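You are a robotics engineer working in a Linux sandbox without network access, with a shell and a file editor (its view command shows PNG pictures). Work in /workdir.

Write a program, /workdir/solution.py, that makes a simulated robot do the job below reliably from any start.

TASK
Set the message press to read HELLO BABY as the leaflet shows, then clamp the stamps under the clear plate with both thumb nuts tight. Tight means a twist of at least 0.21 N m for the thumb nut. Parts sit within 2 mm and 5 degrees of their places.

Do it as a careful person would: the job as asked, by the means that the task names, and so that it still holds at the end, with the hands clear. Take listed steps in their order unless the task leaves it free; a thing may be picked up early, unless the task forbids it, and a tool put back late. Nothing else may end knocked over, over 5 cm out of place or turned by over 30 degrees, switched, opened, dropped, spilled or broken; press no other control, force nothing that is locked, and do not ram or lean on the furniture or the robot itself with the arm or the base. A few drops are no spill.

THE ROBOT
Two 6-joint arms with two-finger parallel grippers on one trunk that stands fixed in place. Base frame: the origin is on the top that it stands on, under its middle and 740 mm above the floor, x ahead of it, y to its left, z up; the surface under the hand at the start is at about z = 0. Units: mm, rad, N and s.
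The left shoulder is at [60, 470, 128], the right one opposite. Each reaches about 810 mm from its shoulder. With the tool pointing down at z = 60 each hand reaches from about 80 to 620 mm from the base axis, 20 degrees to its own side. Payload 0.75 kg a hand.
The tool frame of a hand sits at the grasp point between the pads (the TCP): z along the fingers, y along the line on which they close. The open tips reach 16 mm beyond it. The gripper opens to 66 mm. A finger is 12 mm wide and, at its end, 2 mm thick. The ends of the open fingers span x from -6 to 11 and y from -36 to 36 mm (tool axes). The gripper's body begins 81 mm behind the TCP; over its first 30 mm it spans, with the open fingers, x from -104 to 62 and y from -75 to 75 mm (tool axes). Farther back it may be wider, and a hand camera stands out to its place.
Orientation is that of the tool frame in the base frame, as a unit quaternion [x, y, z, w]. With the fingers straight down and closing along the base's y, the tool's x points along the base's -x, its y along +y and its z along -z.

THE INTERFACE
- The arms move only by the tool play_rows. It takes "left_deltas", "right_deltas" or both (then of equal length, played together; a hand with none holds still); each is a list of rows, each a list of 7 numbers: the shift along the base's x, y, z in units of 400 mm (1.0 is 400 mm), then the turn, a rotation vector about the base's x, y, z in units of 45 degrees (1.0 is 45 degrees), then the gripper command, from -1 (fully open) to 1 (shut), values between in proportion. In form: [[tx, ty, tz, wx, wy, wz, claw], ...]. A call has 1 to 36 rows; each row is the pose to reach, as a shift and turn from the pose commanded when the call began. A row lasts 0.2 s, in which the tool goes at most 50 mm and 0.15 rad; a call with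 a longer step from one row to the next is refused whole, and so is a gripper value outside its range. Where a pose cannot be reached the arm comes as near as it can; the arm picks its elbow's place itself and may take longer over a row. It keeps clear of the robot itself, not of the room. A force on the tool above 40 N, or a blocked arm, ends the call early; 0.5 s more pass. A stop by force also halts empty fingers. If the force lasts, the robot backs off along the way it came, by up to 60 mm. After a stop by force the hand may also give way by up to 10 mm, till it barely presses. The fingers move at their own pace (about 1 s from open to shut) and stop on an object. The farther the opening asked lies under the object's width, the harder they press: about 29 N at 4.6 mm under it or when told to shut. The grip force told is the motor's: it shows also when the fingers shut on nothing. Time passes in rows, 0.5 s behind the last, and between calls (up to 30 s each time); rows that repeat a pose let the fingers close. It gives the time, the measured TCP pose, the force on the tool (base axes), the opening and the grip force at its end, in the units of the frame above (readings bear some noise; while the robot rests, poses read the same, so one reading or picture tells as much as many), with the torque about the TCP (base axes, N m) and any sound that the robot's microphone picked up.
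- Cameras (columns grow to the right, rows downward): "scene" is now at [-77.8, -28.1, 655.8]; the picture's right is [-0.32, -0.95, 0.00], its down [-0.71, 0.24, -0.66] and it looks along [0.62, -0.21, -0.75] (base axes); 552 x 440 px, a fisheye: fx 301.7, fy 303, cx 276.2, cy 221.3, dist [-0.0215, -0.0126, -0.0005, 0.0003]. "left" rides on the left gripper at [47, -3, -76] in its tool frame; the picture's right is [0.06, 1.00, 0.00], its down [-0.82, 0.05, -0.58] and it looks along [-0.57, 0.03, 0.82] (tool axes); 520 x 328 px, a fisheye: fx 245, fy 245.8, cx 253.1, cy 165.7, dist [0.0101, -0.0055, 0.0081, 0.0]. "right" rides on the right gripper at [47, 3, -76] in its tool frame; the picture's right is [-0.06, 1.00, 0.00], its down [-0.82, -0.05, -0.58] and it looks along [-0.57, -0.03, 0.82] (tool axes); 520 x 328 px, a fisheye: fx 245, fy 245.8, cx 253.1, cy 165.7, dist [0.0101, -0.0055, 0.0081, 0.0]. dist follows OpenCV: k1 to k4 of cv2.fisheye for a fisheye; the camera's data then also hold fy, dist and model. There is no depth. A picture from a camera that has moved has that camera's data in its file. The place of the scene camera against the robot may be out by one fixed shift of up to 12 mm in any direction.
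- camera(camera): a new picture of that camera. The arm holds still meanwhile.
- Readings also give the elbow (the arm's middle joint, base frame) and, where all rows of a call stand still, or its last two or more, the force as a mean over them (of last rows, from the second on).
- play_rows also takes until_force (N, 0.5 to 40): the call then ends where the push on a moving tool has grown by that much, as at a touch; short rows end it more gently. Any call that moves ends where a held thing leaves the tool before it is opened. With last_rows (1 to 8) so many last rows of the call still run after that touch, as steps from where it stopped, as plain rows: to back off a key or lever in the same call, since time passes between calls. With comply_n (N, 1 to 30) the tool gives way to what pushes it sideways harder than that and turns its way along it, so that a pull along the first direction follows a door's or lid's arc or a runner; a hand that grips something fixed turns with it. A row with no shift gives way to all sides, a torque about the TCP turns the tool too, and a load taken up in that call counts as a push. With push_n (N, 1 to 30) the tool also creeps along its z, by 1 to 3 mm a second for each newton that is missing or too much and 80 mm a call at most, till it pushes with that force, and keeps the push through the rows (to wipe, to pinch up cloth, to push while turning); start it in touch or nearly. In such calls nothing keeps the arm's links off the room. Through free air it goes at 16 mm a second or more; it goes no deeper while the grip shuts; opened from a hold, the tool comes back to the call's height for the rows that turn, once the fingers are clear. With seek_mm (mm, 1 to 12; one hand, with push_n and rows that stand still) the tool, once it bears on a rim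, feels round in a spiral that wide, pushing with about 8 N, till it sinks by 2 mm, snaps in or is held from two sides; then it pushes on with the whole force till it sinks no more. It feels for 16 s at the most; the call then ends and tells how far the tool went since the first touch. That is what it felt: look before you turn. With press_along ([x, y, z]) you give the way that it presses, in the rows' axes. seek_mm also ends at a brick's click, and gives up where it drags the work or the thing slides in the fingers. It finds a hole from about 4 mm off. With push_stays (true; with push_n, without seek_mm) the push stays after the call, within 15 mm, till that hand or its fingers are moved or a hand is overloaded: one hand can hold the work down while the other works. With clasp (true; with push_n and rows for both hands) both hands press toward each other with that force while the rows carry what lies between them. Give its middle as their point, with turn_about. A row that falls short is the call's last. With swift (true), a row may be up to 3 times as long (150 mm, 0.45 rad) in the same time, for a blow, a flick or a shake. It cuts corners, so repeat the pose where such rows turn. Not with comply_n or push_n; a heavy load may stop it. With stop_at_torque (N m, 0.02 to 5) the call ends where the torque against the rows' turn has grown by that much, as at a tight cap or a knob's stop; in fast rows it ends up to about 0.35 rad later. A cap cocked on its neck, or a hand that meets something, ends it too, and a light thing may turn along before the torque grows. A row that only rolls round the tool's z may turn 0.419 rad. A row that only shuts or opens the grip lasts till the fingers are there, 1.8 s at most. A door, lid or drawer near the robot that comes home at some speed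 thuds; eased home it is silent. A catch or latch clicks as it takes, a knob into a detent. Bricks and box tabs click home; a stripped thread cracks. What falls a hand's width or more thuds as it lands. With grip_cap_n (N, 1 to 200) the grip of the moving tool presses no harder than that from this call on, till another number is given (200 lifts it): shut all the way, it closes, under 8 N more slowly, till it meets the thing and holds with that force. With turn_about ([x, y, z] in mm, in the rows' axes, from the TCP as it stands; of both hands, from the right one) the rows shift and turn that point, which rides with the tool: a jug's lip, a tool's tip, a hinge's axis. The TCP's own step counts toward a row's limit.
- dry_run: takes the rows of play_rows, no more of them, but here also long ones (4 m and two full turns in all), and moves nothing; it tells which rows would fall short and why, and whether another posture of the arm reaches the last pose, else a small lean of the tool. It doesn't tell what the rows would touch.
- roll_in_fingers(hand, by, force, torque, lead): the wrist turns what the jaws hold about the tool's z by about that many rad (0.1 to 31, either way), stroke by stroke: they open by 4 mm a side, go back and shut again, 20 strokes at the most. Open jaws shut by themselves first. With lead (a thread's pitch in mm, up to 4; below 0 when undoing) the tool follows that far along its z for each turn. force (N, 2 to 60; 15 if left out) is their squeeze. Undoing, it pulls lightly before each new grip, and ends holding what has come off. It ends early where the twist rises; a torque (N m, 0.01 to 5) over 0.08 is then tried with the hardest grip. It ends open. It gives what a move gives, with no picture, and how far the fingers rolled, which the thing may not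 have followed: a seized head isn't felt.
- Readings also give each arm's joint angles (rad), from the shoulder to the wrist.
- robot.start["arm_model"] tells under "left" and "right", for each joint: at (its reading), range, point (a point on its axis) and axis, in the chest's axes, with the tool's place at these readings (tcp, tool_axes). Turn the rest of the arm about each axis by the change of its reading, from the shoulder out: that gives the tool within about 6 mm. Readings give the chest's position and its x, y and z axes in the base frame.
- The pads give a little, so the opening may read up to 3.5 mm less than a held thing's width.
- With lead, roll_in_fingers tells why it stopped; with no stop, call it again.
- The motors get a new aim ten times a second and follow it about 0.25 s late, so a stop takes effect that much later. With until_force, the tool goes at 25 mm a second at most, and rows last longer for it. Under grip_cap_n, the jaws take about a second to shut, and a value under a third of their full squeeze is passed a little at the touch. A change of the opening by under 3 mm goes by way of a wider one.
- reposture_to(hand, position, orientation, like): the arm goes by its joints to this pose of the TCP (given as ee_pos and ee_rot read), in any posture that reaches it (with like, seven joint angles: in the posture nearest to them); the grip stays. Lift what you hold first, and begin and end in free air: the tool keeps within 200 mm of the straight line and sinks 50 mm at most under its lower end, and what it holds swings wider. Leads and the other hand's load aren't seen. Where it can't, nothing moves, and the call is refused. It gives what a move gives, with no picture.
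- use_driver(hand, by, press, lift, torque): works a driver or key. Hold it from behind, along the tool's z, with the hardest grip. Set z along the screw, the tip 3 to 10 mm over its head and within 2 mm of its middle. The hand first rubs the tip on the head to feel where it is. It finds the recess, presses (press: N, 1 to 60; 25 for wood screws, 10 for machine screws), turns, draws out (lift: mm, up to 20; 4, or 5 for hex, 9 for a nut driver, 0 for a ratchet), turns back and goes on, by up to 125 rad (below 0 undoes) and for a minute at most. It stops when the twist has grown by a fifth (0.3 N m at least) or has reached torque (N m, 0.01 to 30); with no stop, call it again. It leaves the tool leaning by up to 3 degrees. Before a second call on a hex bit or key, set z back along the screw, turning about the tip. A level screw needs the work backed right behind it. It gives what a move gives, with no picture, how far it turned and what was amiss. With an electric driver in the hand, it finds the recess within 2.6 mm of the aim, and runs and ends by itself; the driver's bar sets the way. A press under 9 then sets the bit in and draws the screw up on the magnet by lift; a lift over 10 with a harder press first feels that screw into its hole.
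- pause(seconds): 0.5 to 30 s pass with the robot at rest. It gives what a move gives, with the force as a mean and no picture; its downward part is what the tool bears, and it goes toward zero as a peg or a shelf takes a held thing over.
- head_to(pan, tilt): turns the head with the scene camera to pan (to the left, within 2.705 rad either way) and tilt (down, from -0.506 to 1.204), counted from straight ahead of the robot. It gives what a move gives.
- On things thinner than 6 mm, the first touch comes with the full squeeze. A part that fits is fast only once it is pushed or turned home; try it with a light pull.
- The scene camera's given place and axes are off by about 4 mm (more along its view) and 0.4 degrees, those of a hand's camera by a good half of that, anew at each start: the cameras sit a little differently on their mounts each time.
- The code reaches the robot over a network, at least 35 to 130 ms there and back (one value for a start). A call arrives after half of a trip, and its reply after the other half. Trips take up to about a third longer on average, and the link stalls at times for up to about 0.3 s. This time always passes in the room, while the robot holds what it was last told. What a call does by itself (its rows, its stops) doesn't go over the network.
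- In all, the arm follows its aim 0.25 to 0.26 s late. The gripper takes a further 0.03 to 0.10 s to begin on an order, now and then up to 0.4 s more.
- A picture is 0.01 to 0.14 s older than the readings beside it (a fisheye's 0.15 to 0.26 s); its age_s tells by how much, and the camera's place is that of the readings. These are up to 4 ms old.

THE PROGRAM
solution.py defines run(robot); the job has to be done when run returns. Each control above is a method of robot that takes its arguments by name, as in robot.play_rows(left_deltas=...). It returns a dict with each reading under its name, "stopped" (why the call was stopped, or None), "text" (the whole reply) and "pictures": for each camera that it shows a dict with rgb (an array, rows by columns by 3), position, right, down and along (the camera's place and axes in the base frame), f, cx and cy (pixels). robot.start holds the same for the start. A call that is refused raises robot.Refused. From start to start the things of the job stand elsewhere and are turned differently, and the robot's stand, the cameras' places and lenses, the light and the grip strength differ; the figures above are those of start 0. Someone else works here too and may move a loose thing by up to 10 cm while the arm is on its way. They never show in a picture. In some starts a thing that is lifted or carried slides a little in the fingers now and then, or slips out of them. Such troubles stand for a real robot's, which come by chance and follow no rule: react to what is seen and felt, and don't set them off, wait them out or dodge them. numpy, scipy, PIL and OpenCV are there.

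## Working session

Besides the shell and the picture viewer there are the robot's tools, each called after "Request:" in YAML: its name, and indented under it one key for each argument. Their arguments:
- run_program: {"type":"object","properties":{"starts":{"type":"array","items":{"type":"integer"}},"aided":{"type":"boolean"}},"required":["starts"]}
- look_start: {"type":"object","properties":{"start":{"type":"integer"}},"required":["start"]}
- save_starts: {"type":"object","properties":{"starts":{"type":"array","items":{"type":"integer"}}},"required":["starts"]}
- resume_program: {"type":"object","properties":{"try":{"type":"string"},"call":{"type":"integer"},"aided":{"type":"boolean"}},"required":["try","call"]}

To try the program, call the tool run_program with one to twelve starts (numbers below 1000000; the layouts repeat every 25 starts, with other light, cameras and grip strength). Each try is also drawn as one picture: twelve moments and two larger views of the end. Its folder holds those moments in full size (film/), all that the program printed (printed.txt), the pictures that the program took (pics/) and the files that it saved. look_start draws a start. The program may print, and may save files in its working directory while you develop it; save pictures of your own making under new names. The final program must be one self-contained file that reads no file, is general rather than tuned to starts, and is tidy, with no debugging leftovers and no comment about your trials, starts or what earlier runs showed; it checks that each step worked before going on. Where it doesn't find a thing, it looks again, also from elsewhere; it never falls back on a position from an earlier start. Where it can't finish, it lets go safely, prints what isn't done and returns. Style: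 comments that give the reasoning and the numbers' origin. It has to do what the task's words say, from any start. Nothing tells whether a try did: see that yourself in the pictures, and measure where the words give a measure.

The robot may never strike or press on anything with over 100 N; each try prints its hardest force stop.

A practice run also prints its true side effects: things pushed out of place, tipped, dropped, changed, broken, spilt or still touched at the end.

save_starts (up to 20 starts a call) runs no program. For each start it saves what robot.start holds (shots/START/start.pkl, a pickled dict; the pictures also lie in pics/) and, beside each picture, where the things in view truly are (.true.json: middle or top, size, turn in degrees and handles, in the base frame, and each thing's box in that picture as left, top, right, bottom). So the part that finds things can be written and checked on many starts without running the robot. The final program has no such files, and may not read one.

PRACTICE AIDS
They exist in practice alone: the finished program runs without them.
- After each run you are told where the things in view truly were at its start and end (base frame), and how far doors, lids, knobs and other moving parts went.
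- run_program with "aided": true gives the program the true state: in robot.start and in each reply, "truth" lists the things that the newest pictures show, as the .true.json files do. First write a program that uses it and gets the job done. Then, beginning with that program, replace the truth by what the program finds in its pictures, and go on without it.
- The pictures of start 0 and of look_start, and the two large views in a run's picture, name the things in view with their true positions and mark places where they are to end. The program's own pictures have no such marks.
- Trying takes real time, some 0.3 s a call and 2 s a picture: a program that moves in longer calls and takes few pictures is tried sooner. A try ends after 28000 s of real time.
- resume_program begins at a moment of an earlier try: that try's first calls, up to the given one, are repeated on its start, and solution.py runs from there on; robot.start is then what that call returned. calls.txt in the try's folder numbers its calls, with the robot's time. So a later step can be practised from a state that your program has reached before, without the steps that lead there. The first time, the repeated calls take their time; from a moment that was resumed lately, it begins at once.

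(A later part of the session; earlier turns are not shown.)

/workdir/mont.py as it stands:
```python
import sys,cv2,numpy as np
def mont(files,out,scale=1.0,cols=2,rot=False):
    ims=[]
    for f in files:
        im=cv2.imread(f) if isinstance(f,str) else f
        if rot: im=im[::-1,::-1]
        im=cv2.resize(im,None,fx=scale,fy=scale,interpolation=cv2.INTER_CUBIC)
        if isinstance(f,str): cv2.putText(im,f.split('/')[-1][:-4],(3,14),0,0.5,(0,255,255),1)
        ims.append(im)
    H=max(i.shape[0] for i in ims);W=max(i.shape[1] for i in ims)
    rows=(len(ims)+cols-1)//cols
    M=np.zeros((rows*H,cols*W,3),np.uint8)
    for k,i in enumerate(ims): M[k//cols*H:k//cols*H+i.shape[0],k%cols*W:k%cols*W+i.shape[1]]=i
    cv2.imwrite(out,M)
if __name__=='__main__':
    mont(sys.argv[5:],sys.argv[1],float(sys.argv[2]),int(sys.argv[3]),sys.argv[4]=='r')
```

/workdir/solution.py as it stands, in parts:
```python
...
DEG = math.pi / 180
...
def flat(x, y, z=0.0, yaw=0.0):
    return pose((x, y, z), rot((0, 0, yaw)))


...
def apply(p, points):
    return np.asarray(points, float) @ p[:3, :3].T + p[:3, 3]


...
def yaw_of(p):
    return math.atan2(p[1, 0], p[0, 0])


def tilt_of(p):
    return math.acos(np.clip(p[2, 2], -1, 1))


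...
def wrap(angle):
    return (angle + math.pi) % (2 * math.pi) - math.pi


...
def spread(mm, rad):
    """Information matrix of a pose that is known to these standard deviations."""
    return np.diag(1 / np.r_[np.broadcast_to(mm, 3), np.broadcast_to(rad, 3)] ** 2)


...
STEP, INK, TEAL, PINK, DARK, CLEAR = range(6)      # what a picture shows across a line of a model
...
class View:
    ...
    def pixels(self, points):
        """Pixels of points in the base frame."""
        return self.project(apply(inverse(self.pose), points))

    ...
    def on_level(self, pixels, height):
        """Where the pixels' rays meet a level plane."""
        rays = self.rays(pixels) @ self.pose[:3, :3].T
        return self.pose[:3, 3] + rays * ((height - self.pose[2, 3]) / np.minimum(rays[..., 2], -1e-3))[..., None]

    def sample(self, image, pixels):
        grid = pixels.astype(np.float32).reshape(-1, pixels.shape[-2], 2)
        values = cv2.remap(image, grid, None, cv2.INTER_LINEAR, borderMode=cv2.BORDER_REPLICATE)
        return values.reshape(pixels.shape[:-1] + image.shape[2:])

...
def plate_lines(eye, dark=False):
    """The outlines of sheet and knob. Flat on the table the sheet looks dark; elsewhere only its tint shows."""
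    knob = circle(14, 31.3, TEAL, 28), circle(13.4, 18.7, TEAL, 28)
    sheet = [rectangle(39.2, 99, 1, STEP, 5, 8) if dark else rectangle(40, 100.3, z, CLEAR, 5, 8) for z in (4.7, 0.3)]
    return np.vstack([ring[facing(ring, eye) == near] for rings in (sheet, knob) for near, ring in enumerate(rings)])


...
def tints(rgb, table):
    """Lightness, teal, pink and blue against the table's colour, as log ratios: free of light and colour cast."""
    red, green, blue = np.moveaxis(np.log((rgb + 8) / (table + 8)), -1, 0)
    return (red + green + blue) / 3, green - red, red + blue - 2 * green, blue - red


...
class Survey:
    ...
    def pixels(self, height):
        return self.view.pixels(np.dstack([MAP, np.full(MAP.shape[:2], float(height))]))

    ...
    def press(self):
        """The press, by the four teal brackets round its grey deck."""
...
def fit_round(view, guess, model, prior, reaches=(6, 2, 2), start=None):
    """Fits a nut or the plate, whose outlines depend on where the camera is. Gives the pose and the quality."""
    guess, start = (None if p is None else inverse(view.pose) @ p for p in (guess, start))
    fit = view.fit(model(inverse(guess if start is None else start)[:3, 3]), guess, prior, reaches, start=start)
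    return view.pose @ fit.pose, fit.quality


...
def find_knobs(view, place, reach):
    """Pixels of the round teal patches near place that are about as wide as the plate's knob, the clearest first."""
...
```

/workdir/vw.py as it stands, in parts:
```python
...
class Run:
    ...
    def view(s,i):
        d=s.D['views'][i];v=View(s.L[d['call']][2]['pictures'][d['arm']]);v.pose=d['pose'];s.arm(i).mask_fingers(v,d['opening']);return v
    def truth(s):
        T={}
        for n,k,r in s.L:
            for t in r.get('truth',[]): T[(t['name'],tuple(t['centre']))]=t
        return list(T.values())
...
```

```bash
cd /workdir && ls -la runs/022_start51 runs/023_start62 | grep -E "pkl|:" && tail -14 solution.py | head -4 && python vw.py 023_start62 1.0 3 0 1 2 3 4 5 && echo "021_start63 266" > resume.txt
```

```text
runs/022_start51:
drwxr-xr-x   4 agent agent    4096 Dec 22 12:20 .
drwxr-xr-x 108 agent agent    4096 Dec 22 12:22 ..
drwxr-xr-x   2 agent agent    4096 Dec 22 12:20 film
-rw-r--r--   1 agent agent 4878013 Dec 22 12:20 log.pkl
-rw-r--r--   1 agent agent       0 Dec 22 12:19 notes.txt
drwxr-xr-x   2 agent agent    4096 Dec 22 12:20 pics
-rw-r--r--   1 agent agent     160 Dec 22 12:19 printed.txt
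-rw-r--r--   1 agent agent  103296 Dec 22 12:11 solution.py
-rw-r--r--   1 agent agent    4641 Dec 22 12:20 views.pkl
runs/023_start62:
drwxr-xr-x   4 agent agent    4096 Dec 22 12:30 .
drwxr-xr-x 108 agent agent    4096 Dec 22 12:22 ..
drwxr-xr-x   2 agent agent    4096 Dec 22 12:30 film
-rw-r--r--   1 agent agent 4877975 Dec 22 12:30 log.pkl
-rw-r--r--   1 agent agent       0 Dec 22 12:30 notes.txt
drwxr-xr-x   2 agent agent    4096 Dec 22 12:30 pics
-rw-r--r--   1 agent agent     161 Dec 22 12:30 printed.txt
-rw-r--r--   1 agent agent  103296 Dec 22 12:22 solution.py
-rw-r--r--   1 agent agent    4641 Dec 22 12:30 views.pkl
        self.use(None)
        return True
```

View /workdir/v/a.png

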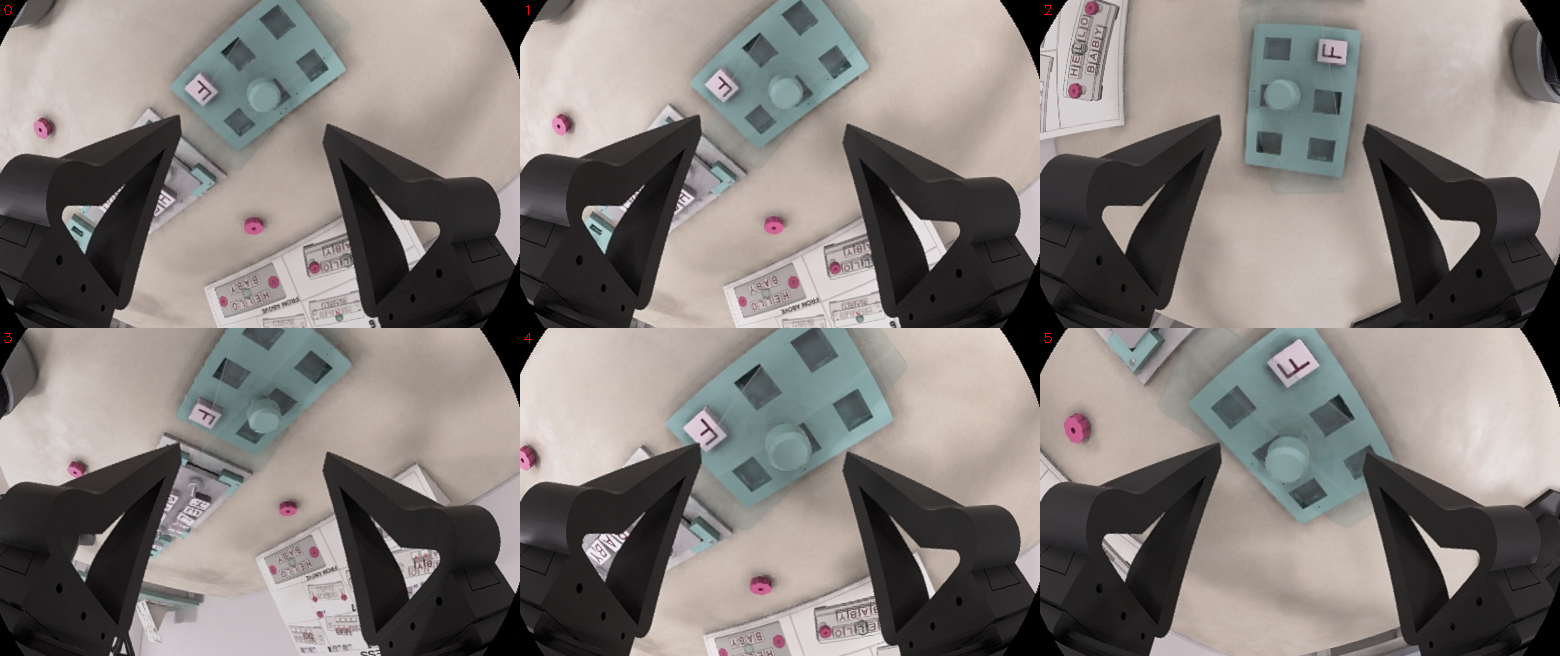

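Request:
resume_program:
  try: "021_start63"
  call: 266
  aided: true

```text
start 63: the program ran to its end; ended at 441 s after 13 calls; force stops 0; side effects: none; picture: runs/024_start63/film.png
truly, at the start (base frame, mm): letter b stamp middle [183.0, 320.0, 11.0], turned -104.0 degrees; letter o stamp middle [146.0, 4.0, 11.0], turned -68.0 degrees; letter y stamp middle [397.0, 30.0, 11.0], turned 67.0 degrees; letter l stamp middle [93.0, 130.0, 11.0], turned -147.0 degrees; letter a stamp middle [175.0, 226.0, 11.0], turned -68.0 degrees; letter e stamp middle [386.0, -369.0, 11.0], turned -138.0 degrees; letter l stamp middle [276.0, -401.0, 11.0], turned 1.0 degrees; letter h stamp middle [401.0, -319.0, 11.0], turned 115.0 degrees; letter b stamp middle [430.0, -83.0, 11.0], turned 68.0 degrees; clamp plate middle [480.0, 176.0, 18.0], turned 16.0 degrees; thumb nut middle [144.0, -72.0, 8.0], turned 8.0 degrees; thumb nut middle [435.0, -256.0, 8.0], turned -141.0 degrees; press frame middle [295.0, -30.0, 28.0], turned -90.0 degrees; letter r stamp middle [312.0, -217.0, 15.0], turned -90.0 degrees; letter v stamp middle [258.0, -265.0, 15.0], turned -90.0 degrees; letter f stamp middle [258.0, 157.0, 15.0], turned -90.0 degrees
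truly, at the end (base frame, mm): letter b stamp middle [273.0, -42.0, 22.0], turned -90.0 degrees; letter o stamp middle [317.0, -81.0, 22.0], turned -90.0 degrees; letter y stamp middle [273.0, -68.0, 22.0], turned -90.0 degrees; letter l stamp middle [317.0, -55.0, 22.0], turned -90.0 degrees; letter a stamp middle [273.0, -17.0, 22.0], turned -90.0 degrees; letter e stamp middle [317.0, -4.0, 22.0], turned -90.0 degrees; letter l stamp middle [317.0, -30.0, 22.0], turned -90.0 degrees; letter h stamp middle [317.0, 21.0, 22.0], turned 89.0 degrees; letter b stamp middle [273.0, 8.0, 22.0], turned -90.0 degrees; clamp plate middle [294.0, -30.0, 51.0], turned 90.0 degrees; thumb nut middle [144.0, -72.0, 8.0], turned 8.0 degrees; thumb nut middle [435.0, -256.0, 8.0], turned -141.0 degrees; press frame middle [295.0, -30.0, 28.0], turned -90.0 degrees; letter r stamp middle [312.0, -217.0, 15.0], turned -90.0 degrees; letter f stamp middle [258.0, 157.0, 15.0], turned -90.0 degrees; letter v stamp middle [258.0, -265.0, 15.0], turned -90.0 degrees
{'name': 'clamp plate', 'centre': [294.0, -30.0, 51.0], 'size': [198.0, 78.0, 35.0], 'yaw': 90.0, 'tilt': 0, 'foot_top_z': [34.0, 69.0]} [304.03 -21.53 103.55]
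```

```bash
cd /workdir && cp final_020.py solution.py && cat > an56.py <<'E'
from vw import *
import time
def teal_at(view,points):
    return tints(view.sample(view.rgb, view.pixels(points)), np.median(view.rgb[~view.covered], axis=0))[1] > 0.12
def model1(view,guess):
    def m(eye):
        s=plate_lines(eye);knob=s[:,6]==TEAL
        over=teal_at(view,apply(guess,s[:,:3]*np.where(knob[:,None],(1.3,1.3,1),1)))
        s[over&knob,6]=STEP
        return s[knob|~over]
    return m
def V0(view,g,prior,re): return fit_round(view,g,plate_lines,prior,re)
def V1(view,g,prior,re):
    p,q=fit_round(view,g,model1(view,g),prior,re)
    return fit_round(view,g,model1(view,p),prior,(2,2),start=p)
def search(view,near,F):
    knobs=find_knobs(view,np.r_[near,45],130)[:2]
    gs=[flat(*view.on_level(k,h+31.3)[:2],h,y*DEG) for k in knobs for h in (5,30) for y in range(0,180,15)]
    o=sorted((F(view,g,spread((2,2,7),(0.08,0.08,0.08)),(12,6,2,2)) for g in gs),key=lambda f:-f[1])
    return o
def show(p,q): return '%.2f knob %s yaw %5.1f tilt %4.1f'%(q,np.round(apply(p,(0,0,28)),1),(yaw_of(p)/DEG+90)%180,tilt_of(p)/DEG)
if __name__=='__main__':
  for run,near in (('022_start51',(316,82)),('023_start62',(289,105)),('024_start63',(304,-21))):
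    R=Run(run);print(run,[t for t in R.truth() if 'plate' in t['name']][-1], R.press[:2,3])
    for i in range(6):
        v=R.view(i)
        for F in (V0,V1):
            o=search(v,near,F)
            if not o: print(i,'no knob');continue
            other=[q for p,q in o if abs(wrap(2*(yaw_of(p)-yaw_of(o[0][0]))))>0.2]
            print(i,F.__name__,show(*o[0]),'| next %.2f'%(other[0] if other else 0),len(o))
E
python an56.py
```

```text
022_start51 {'name': 'clamp plate', 'centre': [300.0, 85.0, 38.0], 'size': [198.0, 78.0, 35.0], 'yaw': -46.0, 'tilt': 9, 'foot_top_z': [15.0, 62.0]} [ 302.32 -132.77]
0 V0 0.53 knob [312.   83.4  50.6] yaw 133.6 tilt  8.3 | next 0.31 48
0 V1 0.72 knob [312.1  83.1  50. ] yaw 133.5 tilt  7.8 | next 0.36 48
1 V0 0.51 knob [311.3  84.4  51.4] yaw 133.5 tilt  8.4 | next 0.30 48
1 V1 0.76 knob [311.7  84.1  51.7] yaw 133.6 tilt  8.5 | next 0.39 48
2 V0 0.48 knob [311.3  82.7  49.5] yaw 133.0 tilt  6.8 | next 0.33 48
2 V1 0.75 knob [312.   82.6  49.8] yaw 133.5 tilt  8.0 | next 0.37 48
3 V0 0.47 knob [310.6  84.8  52.5] yaw 133.0 tilt  8.9 | next 0.23 48
3 V1 0.72 knob [310.7  84.8  52.2] yaw 133.0 tilt  9.1 | next 0.36 48
4 V0 0.45 knob [310.3  84.   49.7] yaw 133.3 tilt  8.2 | next 0.22 48
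4 V1 0.71 knob [310.7  83.9  49.7] yaw 133.3 tilt  8.4 | next 0.32 48
5 V0 0.45 knob [311.2  83.5  49.2] yaw 133.6 tilt  8.5 | next 0.19 48
5 V1 0.78 knob [311.1  83.8  49.3] yaw 133.6 tilt  8.7 | next 0.34 48
023_start62 {'name': 'clamp plate', 'centre': [294.0, 102.0, 39.0], 'size': [198.0, 78.0, 35.0], 'yaw': 106.0, 'tilt': 9, 'foot_top_z': [15.0, 62.0]} [ 302.89 -123.56]
0 V0 0.45 knob [303.  107.4  40. ] yaw 103.9 tilt  7.7 | next 0.20 48
0 V1 0.76 knob [301.7 108.3  48. ] yaw 105.0 tilt  9.1 | next 0.37 48
1 V0 0.46 knob [303.6 108.   39.4] yaw 103.5 tilt  7.8 | next 0.22 48
1 V1 0.73 knob [302.4 108.5  47.7] yaw 104.8 tilt  9.4 | next 0.38 48
2 V0 0.48 knob [303.3 107.6  46. ] yaw 104.0 tilt  5.0 | next 0.22 48
2 V1 0.66 knob [303.  107.4  46.1] yaw 104.0 tilt  4.8 | next 0.34 48
3 V0 0.42 knob [304.  110.5  50.6] yaw 104.2 tilt 10.2 | next 0.19 48
3 V1 0.71 knob [301.8 110.7  50.6] yaw 105.7 tilt  9.9 | next 0.33 48
4 V0 0.44 knob [302.4 109.6  47.5] yaw 104.5 tilt  8.2 | next 0.19 48
4 V1 0.75 knob [302.2 109.3  48.3] yaw 105.4 tilt  9.8 | next 0.39 48
5 V0 0.43 knob [304.  108.8  46.3] yaw 104.2 tilt  7.2 | next 0.22 48
5 V1 0.71 knob [303.5 109.1  47.6] yaw 105.1 tilt  9.5 | next 0.45 48
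024_start63 {'name': 'clamp plate', 'centre': [294.0, -30.0, 51.0], 'size': [198.0, 78.0, 35.0], 'yaw': 90.0, 'tilt': 0, 'foot_top_z': [34.0, 69.0]} [298.94 -21.74]
0 V0 0.66 knob [298.  -22.2  62.4] yaw  89.8 tilt  0.9 | next 0.36 24
0 V1 0.70 knob [298.1 -22.2  62.2] yaw  89.8 tilt  0.7 | next 0.33 24
1 V0 0.67 knob [297.7 -22.   63.3] yaw  89.9 tilt  1.2 | next 0.30 24
1 V1 0.68 knob [297.8 -21.9  63.1] yaw  89.8 tilt  1.0 | next 0.33 24
2 V0 0.79 knob [298.4 -20.7  61.8] yaw  89.7 tilt  0.5 | next 0.34 24
2 V1 0.84 knob [298.3 -20.6  61.7] yaw  89.7 tilt  0.6 | next 0.37 24
3 V0 0.64 knob [297.8 -21.3  62.7] yaw  89.9 tilt  0.4 | next 0.32 24
3 V1 0.72 knob [297.9 -21.   61.9] yaw  90.0 tilt  0.6 | next 0.34 24
4 V0 0.78 knob [297.6 -21.6  60.9] yaw  90.0 tilt  0.5 | next 0.34 24
4 V1 0.88 knob [297.6 -21.6  60.8] yaw  90.0 tilt  0.4 | next 0.35 24
5 V0 0.78 knob [297.7 -21.   61.7] yaw  90.2 tilt  0.3 | next 0.35 48
5 V1 0.86 knob [297.7 -21.   61.7] yaw  90.2 tilt  0.2 | next 0.34 48
```

```bash
cd /workdir && sed -n '/DROPPED stamp L/,/MOVE stamp O/p' runs/021_start50/notes.txt | grep -E "DROPPED|TROUBLE|MOVE|measure stamp [^N]|measure stamp None$|tipped|gripped|seated" | grep -v "measure stamp None" | cut -c1-210 | head -90
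```

```text
[c136 v46 t229] DROPPED stamp L [ 304.59 -122.71   91.13] None
[c137 v46 t230] TROUBLE the arm was stopped: the held thing left
[c144 v48 t238] measure stamp F [  23.11    6.43   -3.72    4.33 -269.65   75.3 ]
[c150 v51 t245]   tipped [(0.48, None, [-0.0, 1.0, 0.0]), (0.46, None, [0.8, 0.7, -0.0]), (0.46, None, [0.2, 1.0, -0.0]), (0.46, None, [-0.0, -1.0, -0.0])]
[c150 v51 t245] measure stamp [    3.94    -0.4     20.77 -1566.25   -48.89    16.31]
[c152 v52 t248] MOVE stamp [ 317.94 -186.4    36.77] right 19.09 40.7 False [ 440. -160.]
[c154 v53 t256]   tipped [(0.59, None, [-0.0, 1.0, -0.0]), (0.58, None, [-0.8, -0.6, 0.0]), (0.58, None, [-0.8, -0.6, 0.0]), (0.57, None, [-0.8, -0.6, 0.0])]
[c154 v53 t256] measure stamp [ -1.27  -5.78  -0.34 -15.37  27.28 -16.98]
[c156 v54 t259]   tipped [(0.52, None, [-0.1, 1.0, -0.0]), (0.52, None, [0.0, -1.0, -0.0]), (0.49, None, [-0.8, -0.6, 0.0]), (0.48, None, [0.7, 0.7, 0.0])]
[c156 v54 t259] measure stamp [  1.02   3.95   0.73  -9.27 -68.98   0.51]
[c158 v55 t263]   tipped [(0.57, None, [-0.1, 1.0, -0.0]), (0.51, None, [0.1, -1.0, -0.0]), (0.51, None, [-0.7, -0.7, -0.0]), (0.49, None, [-0.0, -1.0, -0.0])]
[c158 v55 t263] measure stamp [-0.83  0.73 -2.12  0.27 13.09 -4.82]
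[c162 v55 t270] gripped stamp 0.0 2.95
[c162 v55 t270] TROUBLE the fingers closed to 0.0 mm at the stamp
[c164 v55 t273] MOVE stamp [ 317.1 -188.3   37.9] right 19.68 40.7 False [ 440. -160.]
[c167 v56 t282] TROUBLE the stamp is no longer where it was
[c173 v58 t290]   tipped [(0.5, None, [0.0, 1.0, -0.0]), (0.46, None, [-0.9, 0.5, 0.0]), (0.43, None, [-0.4, -0.9, 0.0]), (0.42, None, [1.0, -0.1, -0.0])]
[c173 v58 t290] measure stamp [    0.91    -1.06    16.42 -1573.3     39.09   -35.52]
[c175 v59 t294] MOVE stamp [ 318.91 -187.06   32.42] right 19.18 40.7 False [ 440. -160.]
[c178 v60 t303]   tipped [(0.56, None, [0.0, 1.0, -0.0]), (0.45, None, [0.4, 0.9, 0.0]), (0.44, None, [0.9, 0.5, 0.0]), (0.44, None, [0.5, -0.9, 0.0])]
[c178 v60 t303] measure stamp [ 0.06  1.97 -1.76 -5.71 -4.05  3.66]
[c182 v60 t310] gripped stamp 0.0 8.22
[c182 v60 t310] TROUBLE the fingers closed to 0.0 mm at the stamp
[c184 v60 t313] MOVE stamp [ 318.88 -188.83   30.46] left 19.84 40.7 False [ 440. -160.]
[c188 v61 t324]   tipped [(0.61, None, [0.1, 1.0, -0.0]), (0.54, None, [-0.1, -1.0, 0.0]), (0.5, None, [-0.2, -1.0, -0.0]), (0.5, None, [-0.1, 1.0, 0.0])]
[c188 v61 t324] measure stamp [ -0.85   1.22  -1.22 -33.64  23.49   1.06]
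[c192 v61 t331] gripped stamp 27.0 1.93
[c201 v63 t346] MOVE stamp [ 439.3  -160.75    8.8 ] right 1.63 40.7 True [ 318.66 -132.23]
[c205 v64 t360] measure stamp L [ -4.43   0.27  -8.47   1.53   2.64 136.41]
[c205 v64 t360] MOVE stamp L [ 443.25 -158.81    0.03] right 1.14 40.7 True [ 318.66 -132.23]
[c208 v65 t369] measure stamp L [   0.61   -7.78    1.96 -145.89  -46.13    6.23]
[c212 v65 t375] gripped stamp L 24.9 -1.09
[c238 v77 t401] seated? stamp L V 0.06 0.67 [ 0.25  0.05  0.1   0.   -0.01  3.13]
[c240 v78 t404] seated? stamp L None 0.0 0.48 [ 1.17  0.18  0.06  9.79 -0.83 16.88]
[c242 v79 t407] seated? stamp L None 0.0 0.47 [  0.07  -0.08  -0.07   4.77  -0.66 -31.05]
[c246 v81 t411]   tipped [(0.62, None, [-0.0, 1.0, 0.0]), (0.48, None, [-1.0, -0.0, -0.0]), (0.48, None, [-0.0, -0.0, -1.0]), (0.42, None, [-0.0, 0.0, -1.0])]
[c246 v81 t411] measure stamp L [    0.25   -11.43    19.55 -1560.92    -4.63    28.27]
[c252 v84 t420] MOVE stamp L [ 319.03 -145.     32.66] left 19.52 40.7 False [ 440. -160.]
[c256 v85 t431] measure stamp L None
[c256 v85 t431] TROUBLE the stamp L is no longer where it was
[c263 v87 t445]   tipped [(0.53, None, [0.0, -0.0, -1.0]), (0.53, None, [0.0, 1.0, -0.0]), (0.53, None, [-1.0, 0.2, 0.0]), (0.45, None, [0.0, -0.0, -1.0])]
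[c263 v87 t445] measure stamp [-2.39 20.68 21.39 -0.04  3.13 -0.02]
[c267 v89 t451] MOVE stamp [ 319.61 -113.32   37.39] right 49.84 40.7 False [ 400. -140.]
[c270 v90 t471] measure stamp E [ 1.05  6.66 26.5   0.05 -3.13  0.  ]
[c270 v90 t471] TROUBLE the stamp E is no longer where it was
[c276 v92 t478]   tipped [(0.48, None, [-0.0, 1.0, -0.0]), (0.46, None, [0.0, 1.0, -0.0]), (0.45, None, [-0.7, -0.7, -0.0]), (0.45, None, [-0.2, 1.0, -0.0])]
[c276 v92 t478] measure stamp [    3.27     1.41    12.19 -1217.3  -1215.58 -1197.6 ]
[c280 v94 t484] TROUBLE the fingers find no room at the stamp
[c286 v96 t494]   tipped [(0.52, None, [-1.0, 0.2, -0.0]), (0.47, None, [-1.0, 0.0, -0.0]), (0.41, None, [1.0, -0.1, -0.0]), (0.4, None, [-1.0, 0.2, -0.0])]
[c286 v96 t494] measure stamp [   12.19     8.67    13.35  -172.98 -1567.53  -178.71]
[c288 v97 t498] measure stamp H [-19.75   3.56  -5.37   6.57  10.19  30.58]
[c290 v98 t500] TROUBLE the fingers find no room at the stamp
[c296 v100 t509] measure stamp E [-10.75  18.95  -3.78  -0.96   5.83  -3.84]
[c298 v101 t512] measure stamp E [-10.27  19.34  -4.78   0.23 -11.37   0.77]
[c300 v102 t518] measure stamp L [ -11.8    -8.89    0.98 -460.3    39.44  -19.36]
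[c302 v103 t521] measure stamp H [-18.23   0.14  -2.41   1.72 -12.16  22.28]
[c304 v104 t523] measure stamp H [-19.32  -0.27  -5.38  11.84  -4.17   0.3 ]
[c306 v105 t526] MOVE stamp L [ 318.2  -134.89   16.98] right 2.99 40.7 True [ 318.66 -132.23]
[c309 v106 t533] measure stamp L None
[c309 v106 t533] TROUBLE the stamp L is no longer where it was
[c315 v108 t540]   tipped [(0.63, None, [-0.0, -1.0, -0.0]), (0.59, None, [0.0, 1.0, -0.0]), (0.49, None, [-1.0, -0.0, -0.0]), (0.48, None, [-1.0, -0.0, -0.0])]
[c315 v108 t540] measure stamp [-3.07 13.24  9.5   1.61 -0.01 -0.  ]
[c319 v110 t546] MOVE stamp [ 318.93 -116.76   25.5 ] right 18.07 40.7 False [ 440.  -146.5]
[c322 v111 t552] TROUBLE the stamp is no longer where it was
[c328 v113 t560]   tipped [(0.51, None, [1.0, -0.1, 0.0]), (0.49, None, [0.0, 1.0, -0.0]), (0.47, None, [0.0, 1.0, -0.0]), (0.46, None, [-0.2, 1.0, -0.0])]
[c328 v113 t560] measure stamp [  -6.89   16.66    8.76   69.68 1555.38  -76.41]
[c330 v114 t564] measure stamp H [-19.9   -0.47  -5.59   9.25  10.53  24.76]
[c332 v115 t566] TROUBLE the fingers find no room at the stamp
[c338 v117 t577] measure stamp E [ -0.62  19.41  -2.72 -14.58  -0.29  -6.1 ]
[c340 v118 t579] measure stamp E [-0.46 20.33 -3.77  0.51  9.26  0.21]
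[c342 v119 t585] measure stamp L [  -1.15   -6.09    0.81 -393.14   27.21  -36.41]
[c344 v120 t588] measure stamp H [-18.92   9.3   -0.48  -5.14  -9.42   4.5 ]
[c346 v121 t591] MOVE stamp L [ 318.85 -134.09   16.81] right 2.65 40.7 True [ 318.66 -132.23]
[c349 v122 t598] measure stamp L None
[c349 v122 t598] TROUBLE the stamp L is no longer where it was
[c355 v124 t605]   tipped [(0.49, None, [0.0, -0.0, -1.0]), (0.46, None, [0.8, -0.5, 0.0]), (0.44, None, [-0.0, -1.0, 0.0]), (0.44, None, [1.0, 0.0, -0.0])]
[c355 v124 t605] measure stamp [ 1.2   0.24 29.52  3.13 -0.01  0.01]
[c359 v126 t612] MOVE stamp [ 319.2  -129.76   45.52] right 32.36 40.7 False [ 433.25 -148.31]
[c362 v127 t623]   tipped [(0.71, None, [0.0, -0.0, -1.0]), (0.51, None, [-0.0, -1.0, 0.0]), (0.47, None, [0.0, -1.0, 0.0]), (0.47, None, [-1.0, -0.0, -0.0])]
[c362 v127 t623] measure stamp [  2.3    3.06  -1.52 -22.13   7.7   29.79]
[c364 v128 t627]   tipped [(0.7, None, [0.0, -0.0, -1.0]), (0.5, None, [0.1, 1.0, -0.0]), (0.49, None, [1.0, 0.1, 0.0]), (0.48, None, [1.0, 0.0, 0.0])]
[c364 v128 t627] measure stamp [ -3.29  -0.25  -0.66   1.58   9.05 -11.79]
[c367 v128 t634] gripped stamp 25.1 -1.39
[c376 v130 t648] MOVE stamp [ 401.6  -200.54   11.02] right 17.9 40.7 False [ 420.  -226.5]
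[c379 v131 t657] TROUBLE the stamp is no longer where it was
[c385 v133 t665]   tipped [(0.73, None, [0.8, 0.7, -0.0]), (0.72, None, [0.8, 0.7, -0.0]), (0.71, None, [0.8, 0.7, -0.0]), (0.7, None, [-0.8, -0.7, 0.0])]
[c385 v133 t665] measure stamp [  -12.94   -10.65    12.71 -1494.41   664.08  -683.18]
[c387 v134 t671] MOVE stamp [ 434.23 -149.13   16.79] right 18.82 40.7 False [ 420. -160.]
[c390 v135 t680] TROUBLE the stamp is no longer where it was
[c396 v137 t689]   tipped [(0.73, None, [0.0, 0.0, -1.0]), (0.72, None, [0.0, -0.0, -1.0]), (0.72, None, [0.0, -0.0, -1.0]), (0.69, None, [0.5, -0.9, -0.0])]
```

```bash
cd /workdir && sed -n '/DROPPED stamp B/,$p' runs/021_start57/notes.txt | grep -E "DROPPED|TROUBLE|MOVE|measure stamp|tipped|upright|gripped|seated" | cut -c1-210 | head -30; echo; echo "letterless stamps measured in ordinary runs:"; grep -E "measure stamp \[" runs/01[5-8]*/notes.txt | cut -c1-150 | head -20; grep -B1 -E "measure stamp \[" runs/01[5-8]*/notes.txt | grep tipped | cut -c1-170 | head -20
```

```text
[c222 v74 t376] DROPPED stamp B [ 268.73 -166.54   95.74] None
[c223 v74 t378] TROUBLE the arm was stopped: the held thing left
[c230 v76 t386]   upright L L 0.53 0.53 13.83
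[c230 v76 t386]   upright L L 0.53 0.53 13.85
[c230 v76 t386]   tipped [(0.82, None, [1.0, -0.3, -0.0]), (0.82, None, [1.0, -0.3, -0.0]), (0.72, None, [0.9, -0.3, -0.0]), (0.7, None, [-0.9, 0.3, 0.0])]
[c230 v76 t386] measure stamp [ -13.72    1.84   17.85  246.84 1587.81 -226.67]
[c232 v77 t389] measure stamp None
[c234 v78 t391]   upright L L 0.4 0.42 0.08
[c234 v78 t391]   upright L L 0.46 0.45 0.21
[c234 v78 t391] measure stamp None
[c236 v79 t394]   upright L L 0.59 0.53 0.07
[c236 v79 t394]   upright L L 0.56 0.55 0.06
[c236 v79 t394] measure stamp None
[c238 v80 t396]   upright L L 0.59 0.55 0.13
[c238 v80 t396]   upright L L 0.58 0.56 0.19
[c238 v80 t396] measure stamp None
[c240 v81 t399]   upright L L 0.61 0.29 0.05
[c240 v81 t399]   upright L L 0.6 0.29 0.18
[c240 v81 t399] measure stamp None
[c242 v82 t401] measure stamp None
[c242 v82 t401] MOVE stamp [ 278.28 -166.16   33.85] right 20.98 36.5 False [ 180. -140.]
[c245 v83 t408]   upright L L 0.57 0.28 0.37
[c245 v83 t408]   upright L L 0.58 0.33 0.6
[c245 v83 t408] measure stamp None
[c245 v83 t408] TROUBLE the stamp is no longer where it was
[c251 v85 t417]   upright L L 0.47 0.39 24.64
[c251 v85 t417]   upright L L 0.48 0.42 24.86
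[c251 v85 t417] measure stamp None
[c253 v86 t419]   upright Y Y 0.46 0.29 8.78
[c253 v86 t419]   upright Y Y 0.47 0.29 8.78

letterless stamps measured in ordinary runs:
runs/016_start25/notes.txt:[c33 v13 t76] measure stamp [  19.24    5.78   10.28 1445.57 -682.37 -668.54]
runs/016_start25/notes.txt:[c126 v50 t217] measure stamp [ 0.5   0.4  27.6  -0.02 -3.12 -0.01]
runs/016_start25/notes.txt:[c128 v51 t223] measure stamp [-0.7  -1.11 -0.14 -9.9   4.41 -3.92]
runs/016_start33/notes.txt:[c43 v18 t91] measure stamp [  -3.49    9.21    6.11 1451.75  638.81  662.69]
runs/016_start34/notes.txt:[c48 v20 t101] measure stamp [   -8.18    -2.97     8.68 -1402.63   800.92  -824.43]
runs/016_start35/notes.txt:[c52 v22 t107] measure stamp [   11.83    -8.5     11.01 -1518.92  -600.74   583.26]
runs/016_start35/notes.txt:[c110 v45 t196] measure stamp [ -4.11   3.01   3.18  33.65 -14.08  -7.4 ]
runs/016_start35/notes.txt:[c112 v46 t200] measure stamp [  0.49   1.59  -0.35  10.2  -12.49   7.49]
runs/016_start35/notes.txt:[c134 v51 t240] measure stamp [   19.       3.46    10.08  1209.5  -1223.96 -1201.46]
runs/016_start35/notes.txt:[c136 v52 t251] measure stamp [-0.22 -1.93 26.5  -3.13  0.03 -0.01]
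runs/016_start35/notes.txt:[c138 v53 t260] measure stamp [   -1.14    -4.31    12.9    -36.3    -26.87 -1566.01]
runs/016_start35/notes.txt:[c140 v54 t269] measure stamp [-1.9   0.58 12.8  -2.19 -2.2  -0.  ]
runs/016_start35/notes.txt:[c142 v55 t277] measure stamp [ 0.4  -0.97 26.45 -0.04  3.1   0.02]
runs/017_start28/notes.txt:[c48 v20 t107] measure stamp [   10.37    -6.36     7.26 -1556.25  -160.9    147.08]
runs/017_start28/notes.txt:[c224 v83 t369] measure stamp [ -1.49   0.29  -0.43 -19.46   1.98  -4.71]
runs/017_start28/notes.txt:[c240 v86 t398] measure stamp [  1.06   3.74   0.23  10.78 -16.58   0.12]
runs/017_start35/notes.txt:[c52 v22 t112] measure stamp [   11.16    -7.8     11.24 -1518.45  -606.09   594.83]
runs/017_start35/notes.txt:[c115 v44 t211] measure stamp [-3.37  3.23  0.98 28.45  0.98 -4.43]
runs/017_start35/notes.txt:[c117 v45 t215] measure stamp [ 0.38  2.18  0.9  10.6  13.79 -2.47]
runs/017_start35/notes.txt:[c148 v54 t285] measure stamp [   23.3      0.33     9.2  -1186.04 -1195.73  1170.75]
runs/016_start25/notes.txt-[c33 v13 t76]   tipped [(0.66, None, [-0.8, -0.6, 0.0]), (0.64, None, [0.8, 0.6, 0.0]), (0.64, None, [0.8, 0.6, 0.0]), (0.64, None, [0.8, 0.6, 
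runs/016_start25/notes.txt-[c126 v50 t217]   tipped [(0.71, None, [0.7, 0.7, -0.0]), (0.7, None, [0.7, 0.7, -0.0]), (0.7, None, [0.7, 0.7, -0.0]), (0.64, None, [-0.8, -0.
runs/016_start25/notes.txt-[c128 v51 t223]   tipped [(0.81, None, [0.7, 0.7, 0.0]), (0.78, None, [0.7, 0.7, 0.0]), (0.69, None, [0.7, 0.7, -0.0]), (0.66, None, [-0.7, -0.
runs/016_start33/notes.txt-[c43 v18 t91]   tipped [(0.72, None, [0.7, -0.7, 0.0]), (0.72, None, [0.7, -0.7, 0.0]), (0.72, None, [-0.7, 0.7, -0.0]), (0.71, None, [-0.7, 0.
runs/016_start34/notes.txt-[c48 v20 t101]   tipped [(0.8, None, [0.9, 0.5, 0.0]), (0.8, None, [0.9, 0.5, 0.0]), (0.8, None, [0.9, 0.5, 0.0]), (0.74, None, [-0.9, -0.5, -0
runs/016_start35/notes.txt-[c52 v22 t107]   tipped [(0.88, None, [-0.7, 0.7, -0.0]), (0.88, None, [-0.7, 0.7, -0.0]), (0.87, None, [-0.7, 0.7, -0.0]), (0.65, None, [0.7, 
runs/016_start35/notes.txt-[c110 v45 t196]   tipped [(0.79, None, [-0.7, 0.7, 0.0]), (0.78, None, [-0.7, 0.7, 0.0]), (0.65, None, [0.7, -0.7, 0.0]), (0.64, None, [-0.7, 0
runs/016_start35/notes.txt-[c112 v46 t200]   tipped [(0.75, None, [-0.7, 0.7, 0.0]), (0.75, None, [-0.7, 0.7, 0.0]), (0.71, None, [-0.7, 0.7, 0.0]), (0.58, None, [-0.7, -
runs/016_start35/notes.txt-[c134 v51 t240]   tipped [(0.65, None, [-1.0, 0.0, -0.0]), (0.64, None, [1.0, -0.0, 0.0]), (0.57, None, [-1.0, 0.0, 0.0]), (0.55, None, [1.0, -
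runs/016_start35/notes.txt-[c136 v52 t251]   tipped [(0.81, None, [1.0, -0.0, 0.0]), (0.81, None, [1.0, -0.0, 0.0]), (0.81, None, [1.0, -0.0, 0.0]), (0.6, None, [-1.0, 0.
runs/016_start35/notes.txt-[c138 v53 t260]   tipped [(0.84, None, [1.0, -0.0, -0.0]), (0.74, None, [1.0, 0.0, 0.0]), (0.6, None, [-0.1, -1.0, -0.0]), (0.6, None, [1.0, 0.
runs/016_start35/notes.txt-[c140 v54 t269]   tipped [(0.56, None, [-1.0, -0.0, -0.0]), (0.49, None, [-1.0, -0.0, 0.0]), (0.44, None, [-0.1, -1.0, 0.0]), (0.44, None, [1.0
runs/016_start35/notes.txt-[c142 v55 t277]   tipped [(0.79, None, [1.0, -0.0, 0.0]), (0.79, None, [1.0, -0.0, 0.0]), (0.78, None, [1.0, -0.0, 0.0]), (0.48, None, [-1.0, 0
runs/017_start28/notes.txt-[c48 v20 t107]   tipped [(0.88, None, [-0.2, 1.0, 0.0]), (0.88, None, [-0.2, 1.0, -0.0]), (0.88, None, [-0.2, 1.0, -0.0]), (0.76, None, [0.2, -
runs/017_start28/notes.txt-[c224 v83 t369]   tipped [(0.98, None, [-0.2, 1.0, -0.0]), (0.83, None, [-0.2, 1.0, -0.0]), (0.63, None, [0.2, -1.0, 0.0]), (0.61, None, [0.2, 
runs/017_start28/notes.txt-[c240 v86 t398]   tipped [(0.95, None, [-0.5, 0.9, 0.0]), (0.8, None, [-0.5, 0.9, 0.0]), (0.8, None, [-0.5, 0.9, 0.0]), (0.8, None, [-0.5, 0.9,
runs/017_start35/notes.txt-[c52 v22 t112]   tipped [(0.88, None, [-0.7, 0.7, -0.0]), (0.87, None, [-0.7, 0.7, -0.0]), (0.65, None, [0.7, -0.7, 0.0]), (0.65, None, [0.7, -
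runs/017_start35/notes.txt-[c115 v44 t211]   tipped [(0.97, None, [-0.7, 0.7, -0.0]), (0.83, None, [-0.7, 0.7, 0.0]), (0.83, None, [-0.7, 0.7, 0.0]), (0.71, None, [-0.7, 
runs/017_start35/notes.txt-[c117 v45 t215]   tipped [(0.93, None, [-0.7, 0.7, 0.0]), (0.78, None, [-0.7, 0.7, 0.0]), (0.78, None, [-0.7, 0.7, 0.0]), (0.78, None, [-0.7, 0
runs/017_start35/notes.txt-[c148 v54 t285]   tipped [(0.66, None, [-1.0, 0.0, 0.0]), (0.52, None, [1.0, -0.1, 0.0]), (0.5, None, [-0.0, 0.0, -1.0]), (0.5, None, [-1.0, -0
```

```bash
cd /workdir && ls && md5sum solution.py final_020.py && wc -l src/*.py solution.py && cat final.sh mk.sh build.sh; df -h /workdir | tail -1
```

```text
__pycache__
an1.py
an10.py
an11.py
an12.py
an13.py
an14.py
an14_.py
an15.py
an16.py
an17.py
an18.py
an19.py
an2.py
an20.py
an21.py
an22.py
an23.py
an24.py
an25.py
an26.py
an27.py
an28.py
an29.py
an3.py
an30.py
an31.py
an32.py
an33.py
an34.py
an35.py
an36.py
an37.py
an38.py
an39.py
an4.py
an40.py
an41.py
an42.py
an43.py
an44.py
an45.py
an46.py
an47.py
an48.py
an49.py
an5.py
an50.py
an51.py
an52.py
an53.py
an54.py
an55.py
an56.py
an6.py
an7.py
an8.py
an9.py
ba.py
ba2.py
ba3.py
build.sh
cmd.pkl
core.py
dev.py
devrun.py
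dims.py
em.py
exp.py
exp2.py
final.sh
final_020.py
fing.py
kin0.py
let.py
lst.py
mk.sh
mont.py
pics
plot.py
resume.txt
runs
seat0.pkl
seat1.pkl
shots
solution.py
src
src_ctx4
src_ctx7
src_ctx8
src_ctx9
start0
sv.py
sv2.py
sweep.py
top.py
tplan.py
tr.py
v
vis0.py
vw.py
x_drop.py
x_look.py
x_main.py
x_nut1.py
x_old10.py
x_old8.py
x_old9.py
z_head.txt
z_run.py
zoom.py
a84d1f33fbbdce96193e422d8aeb8143  solution.py
a84d1f33fbbdce96193e422d8aeb8143  final_020.py
   137 src/a_geom.py
   190 src/b_view.py
   155 src/c_models.py
    58 src/d_kin.py
   217 src/e_arm.py
   131 src/f_survey.py
   121 src/g_routes.py
    96 src/h_calibrate.py
   185 src/i_find.py
   144 src/j_things.py
   102 src/k_plan.py
   185 src/l_place.py
   319 src/m_job.py
  2033 solution.py
  4073 total
#!/bin/bash
cd /workdir; ./build.sh
cat z_head.txt core.py z_run.py | grep -v '# DEV$' > solution.py
python -c "import ast;ast.parse(open('solution.py').read())"; grep -nE "note\(|checkpoint|devrun" solution.py; wc -l solution.py
#!/bin/bash
# dev build: solution.py = dev header + src + a main
cd /workdir; ./build.sh
( echo "import sys; sys.path.insert(0,'/workdir'); import devrun"; cat core.py ${1:-x_main.py} ) > solution.py
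python -c "import ast;ast.parse(open('solution.py').read())"
#!/bin/bash
cat $(ls src/*.py | sort) > core.py
/dev/vda        252G  2.2G   79G   3% /
```

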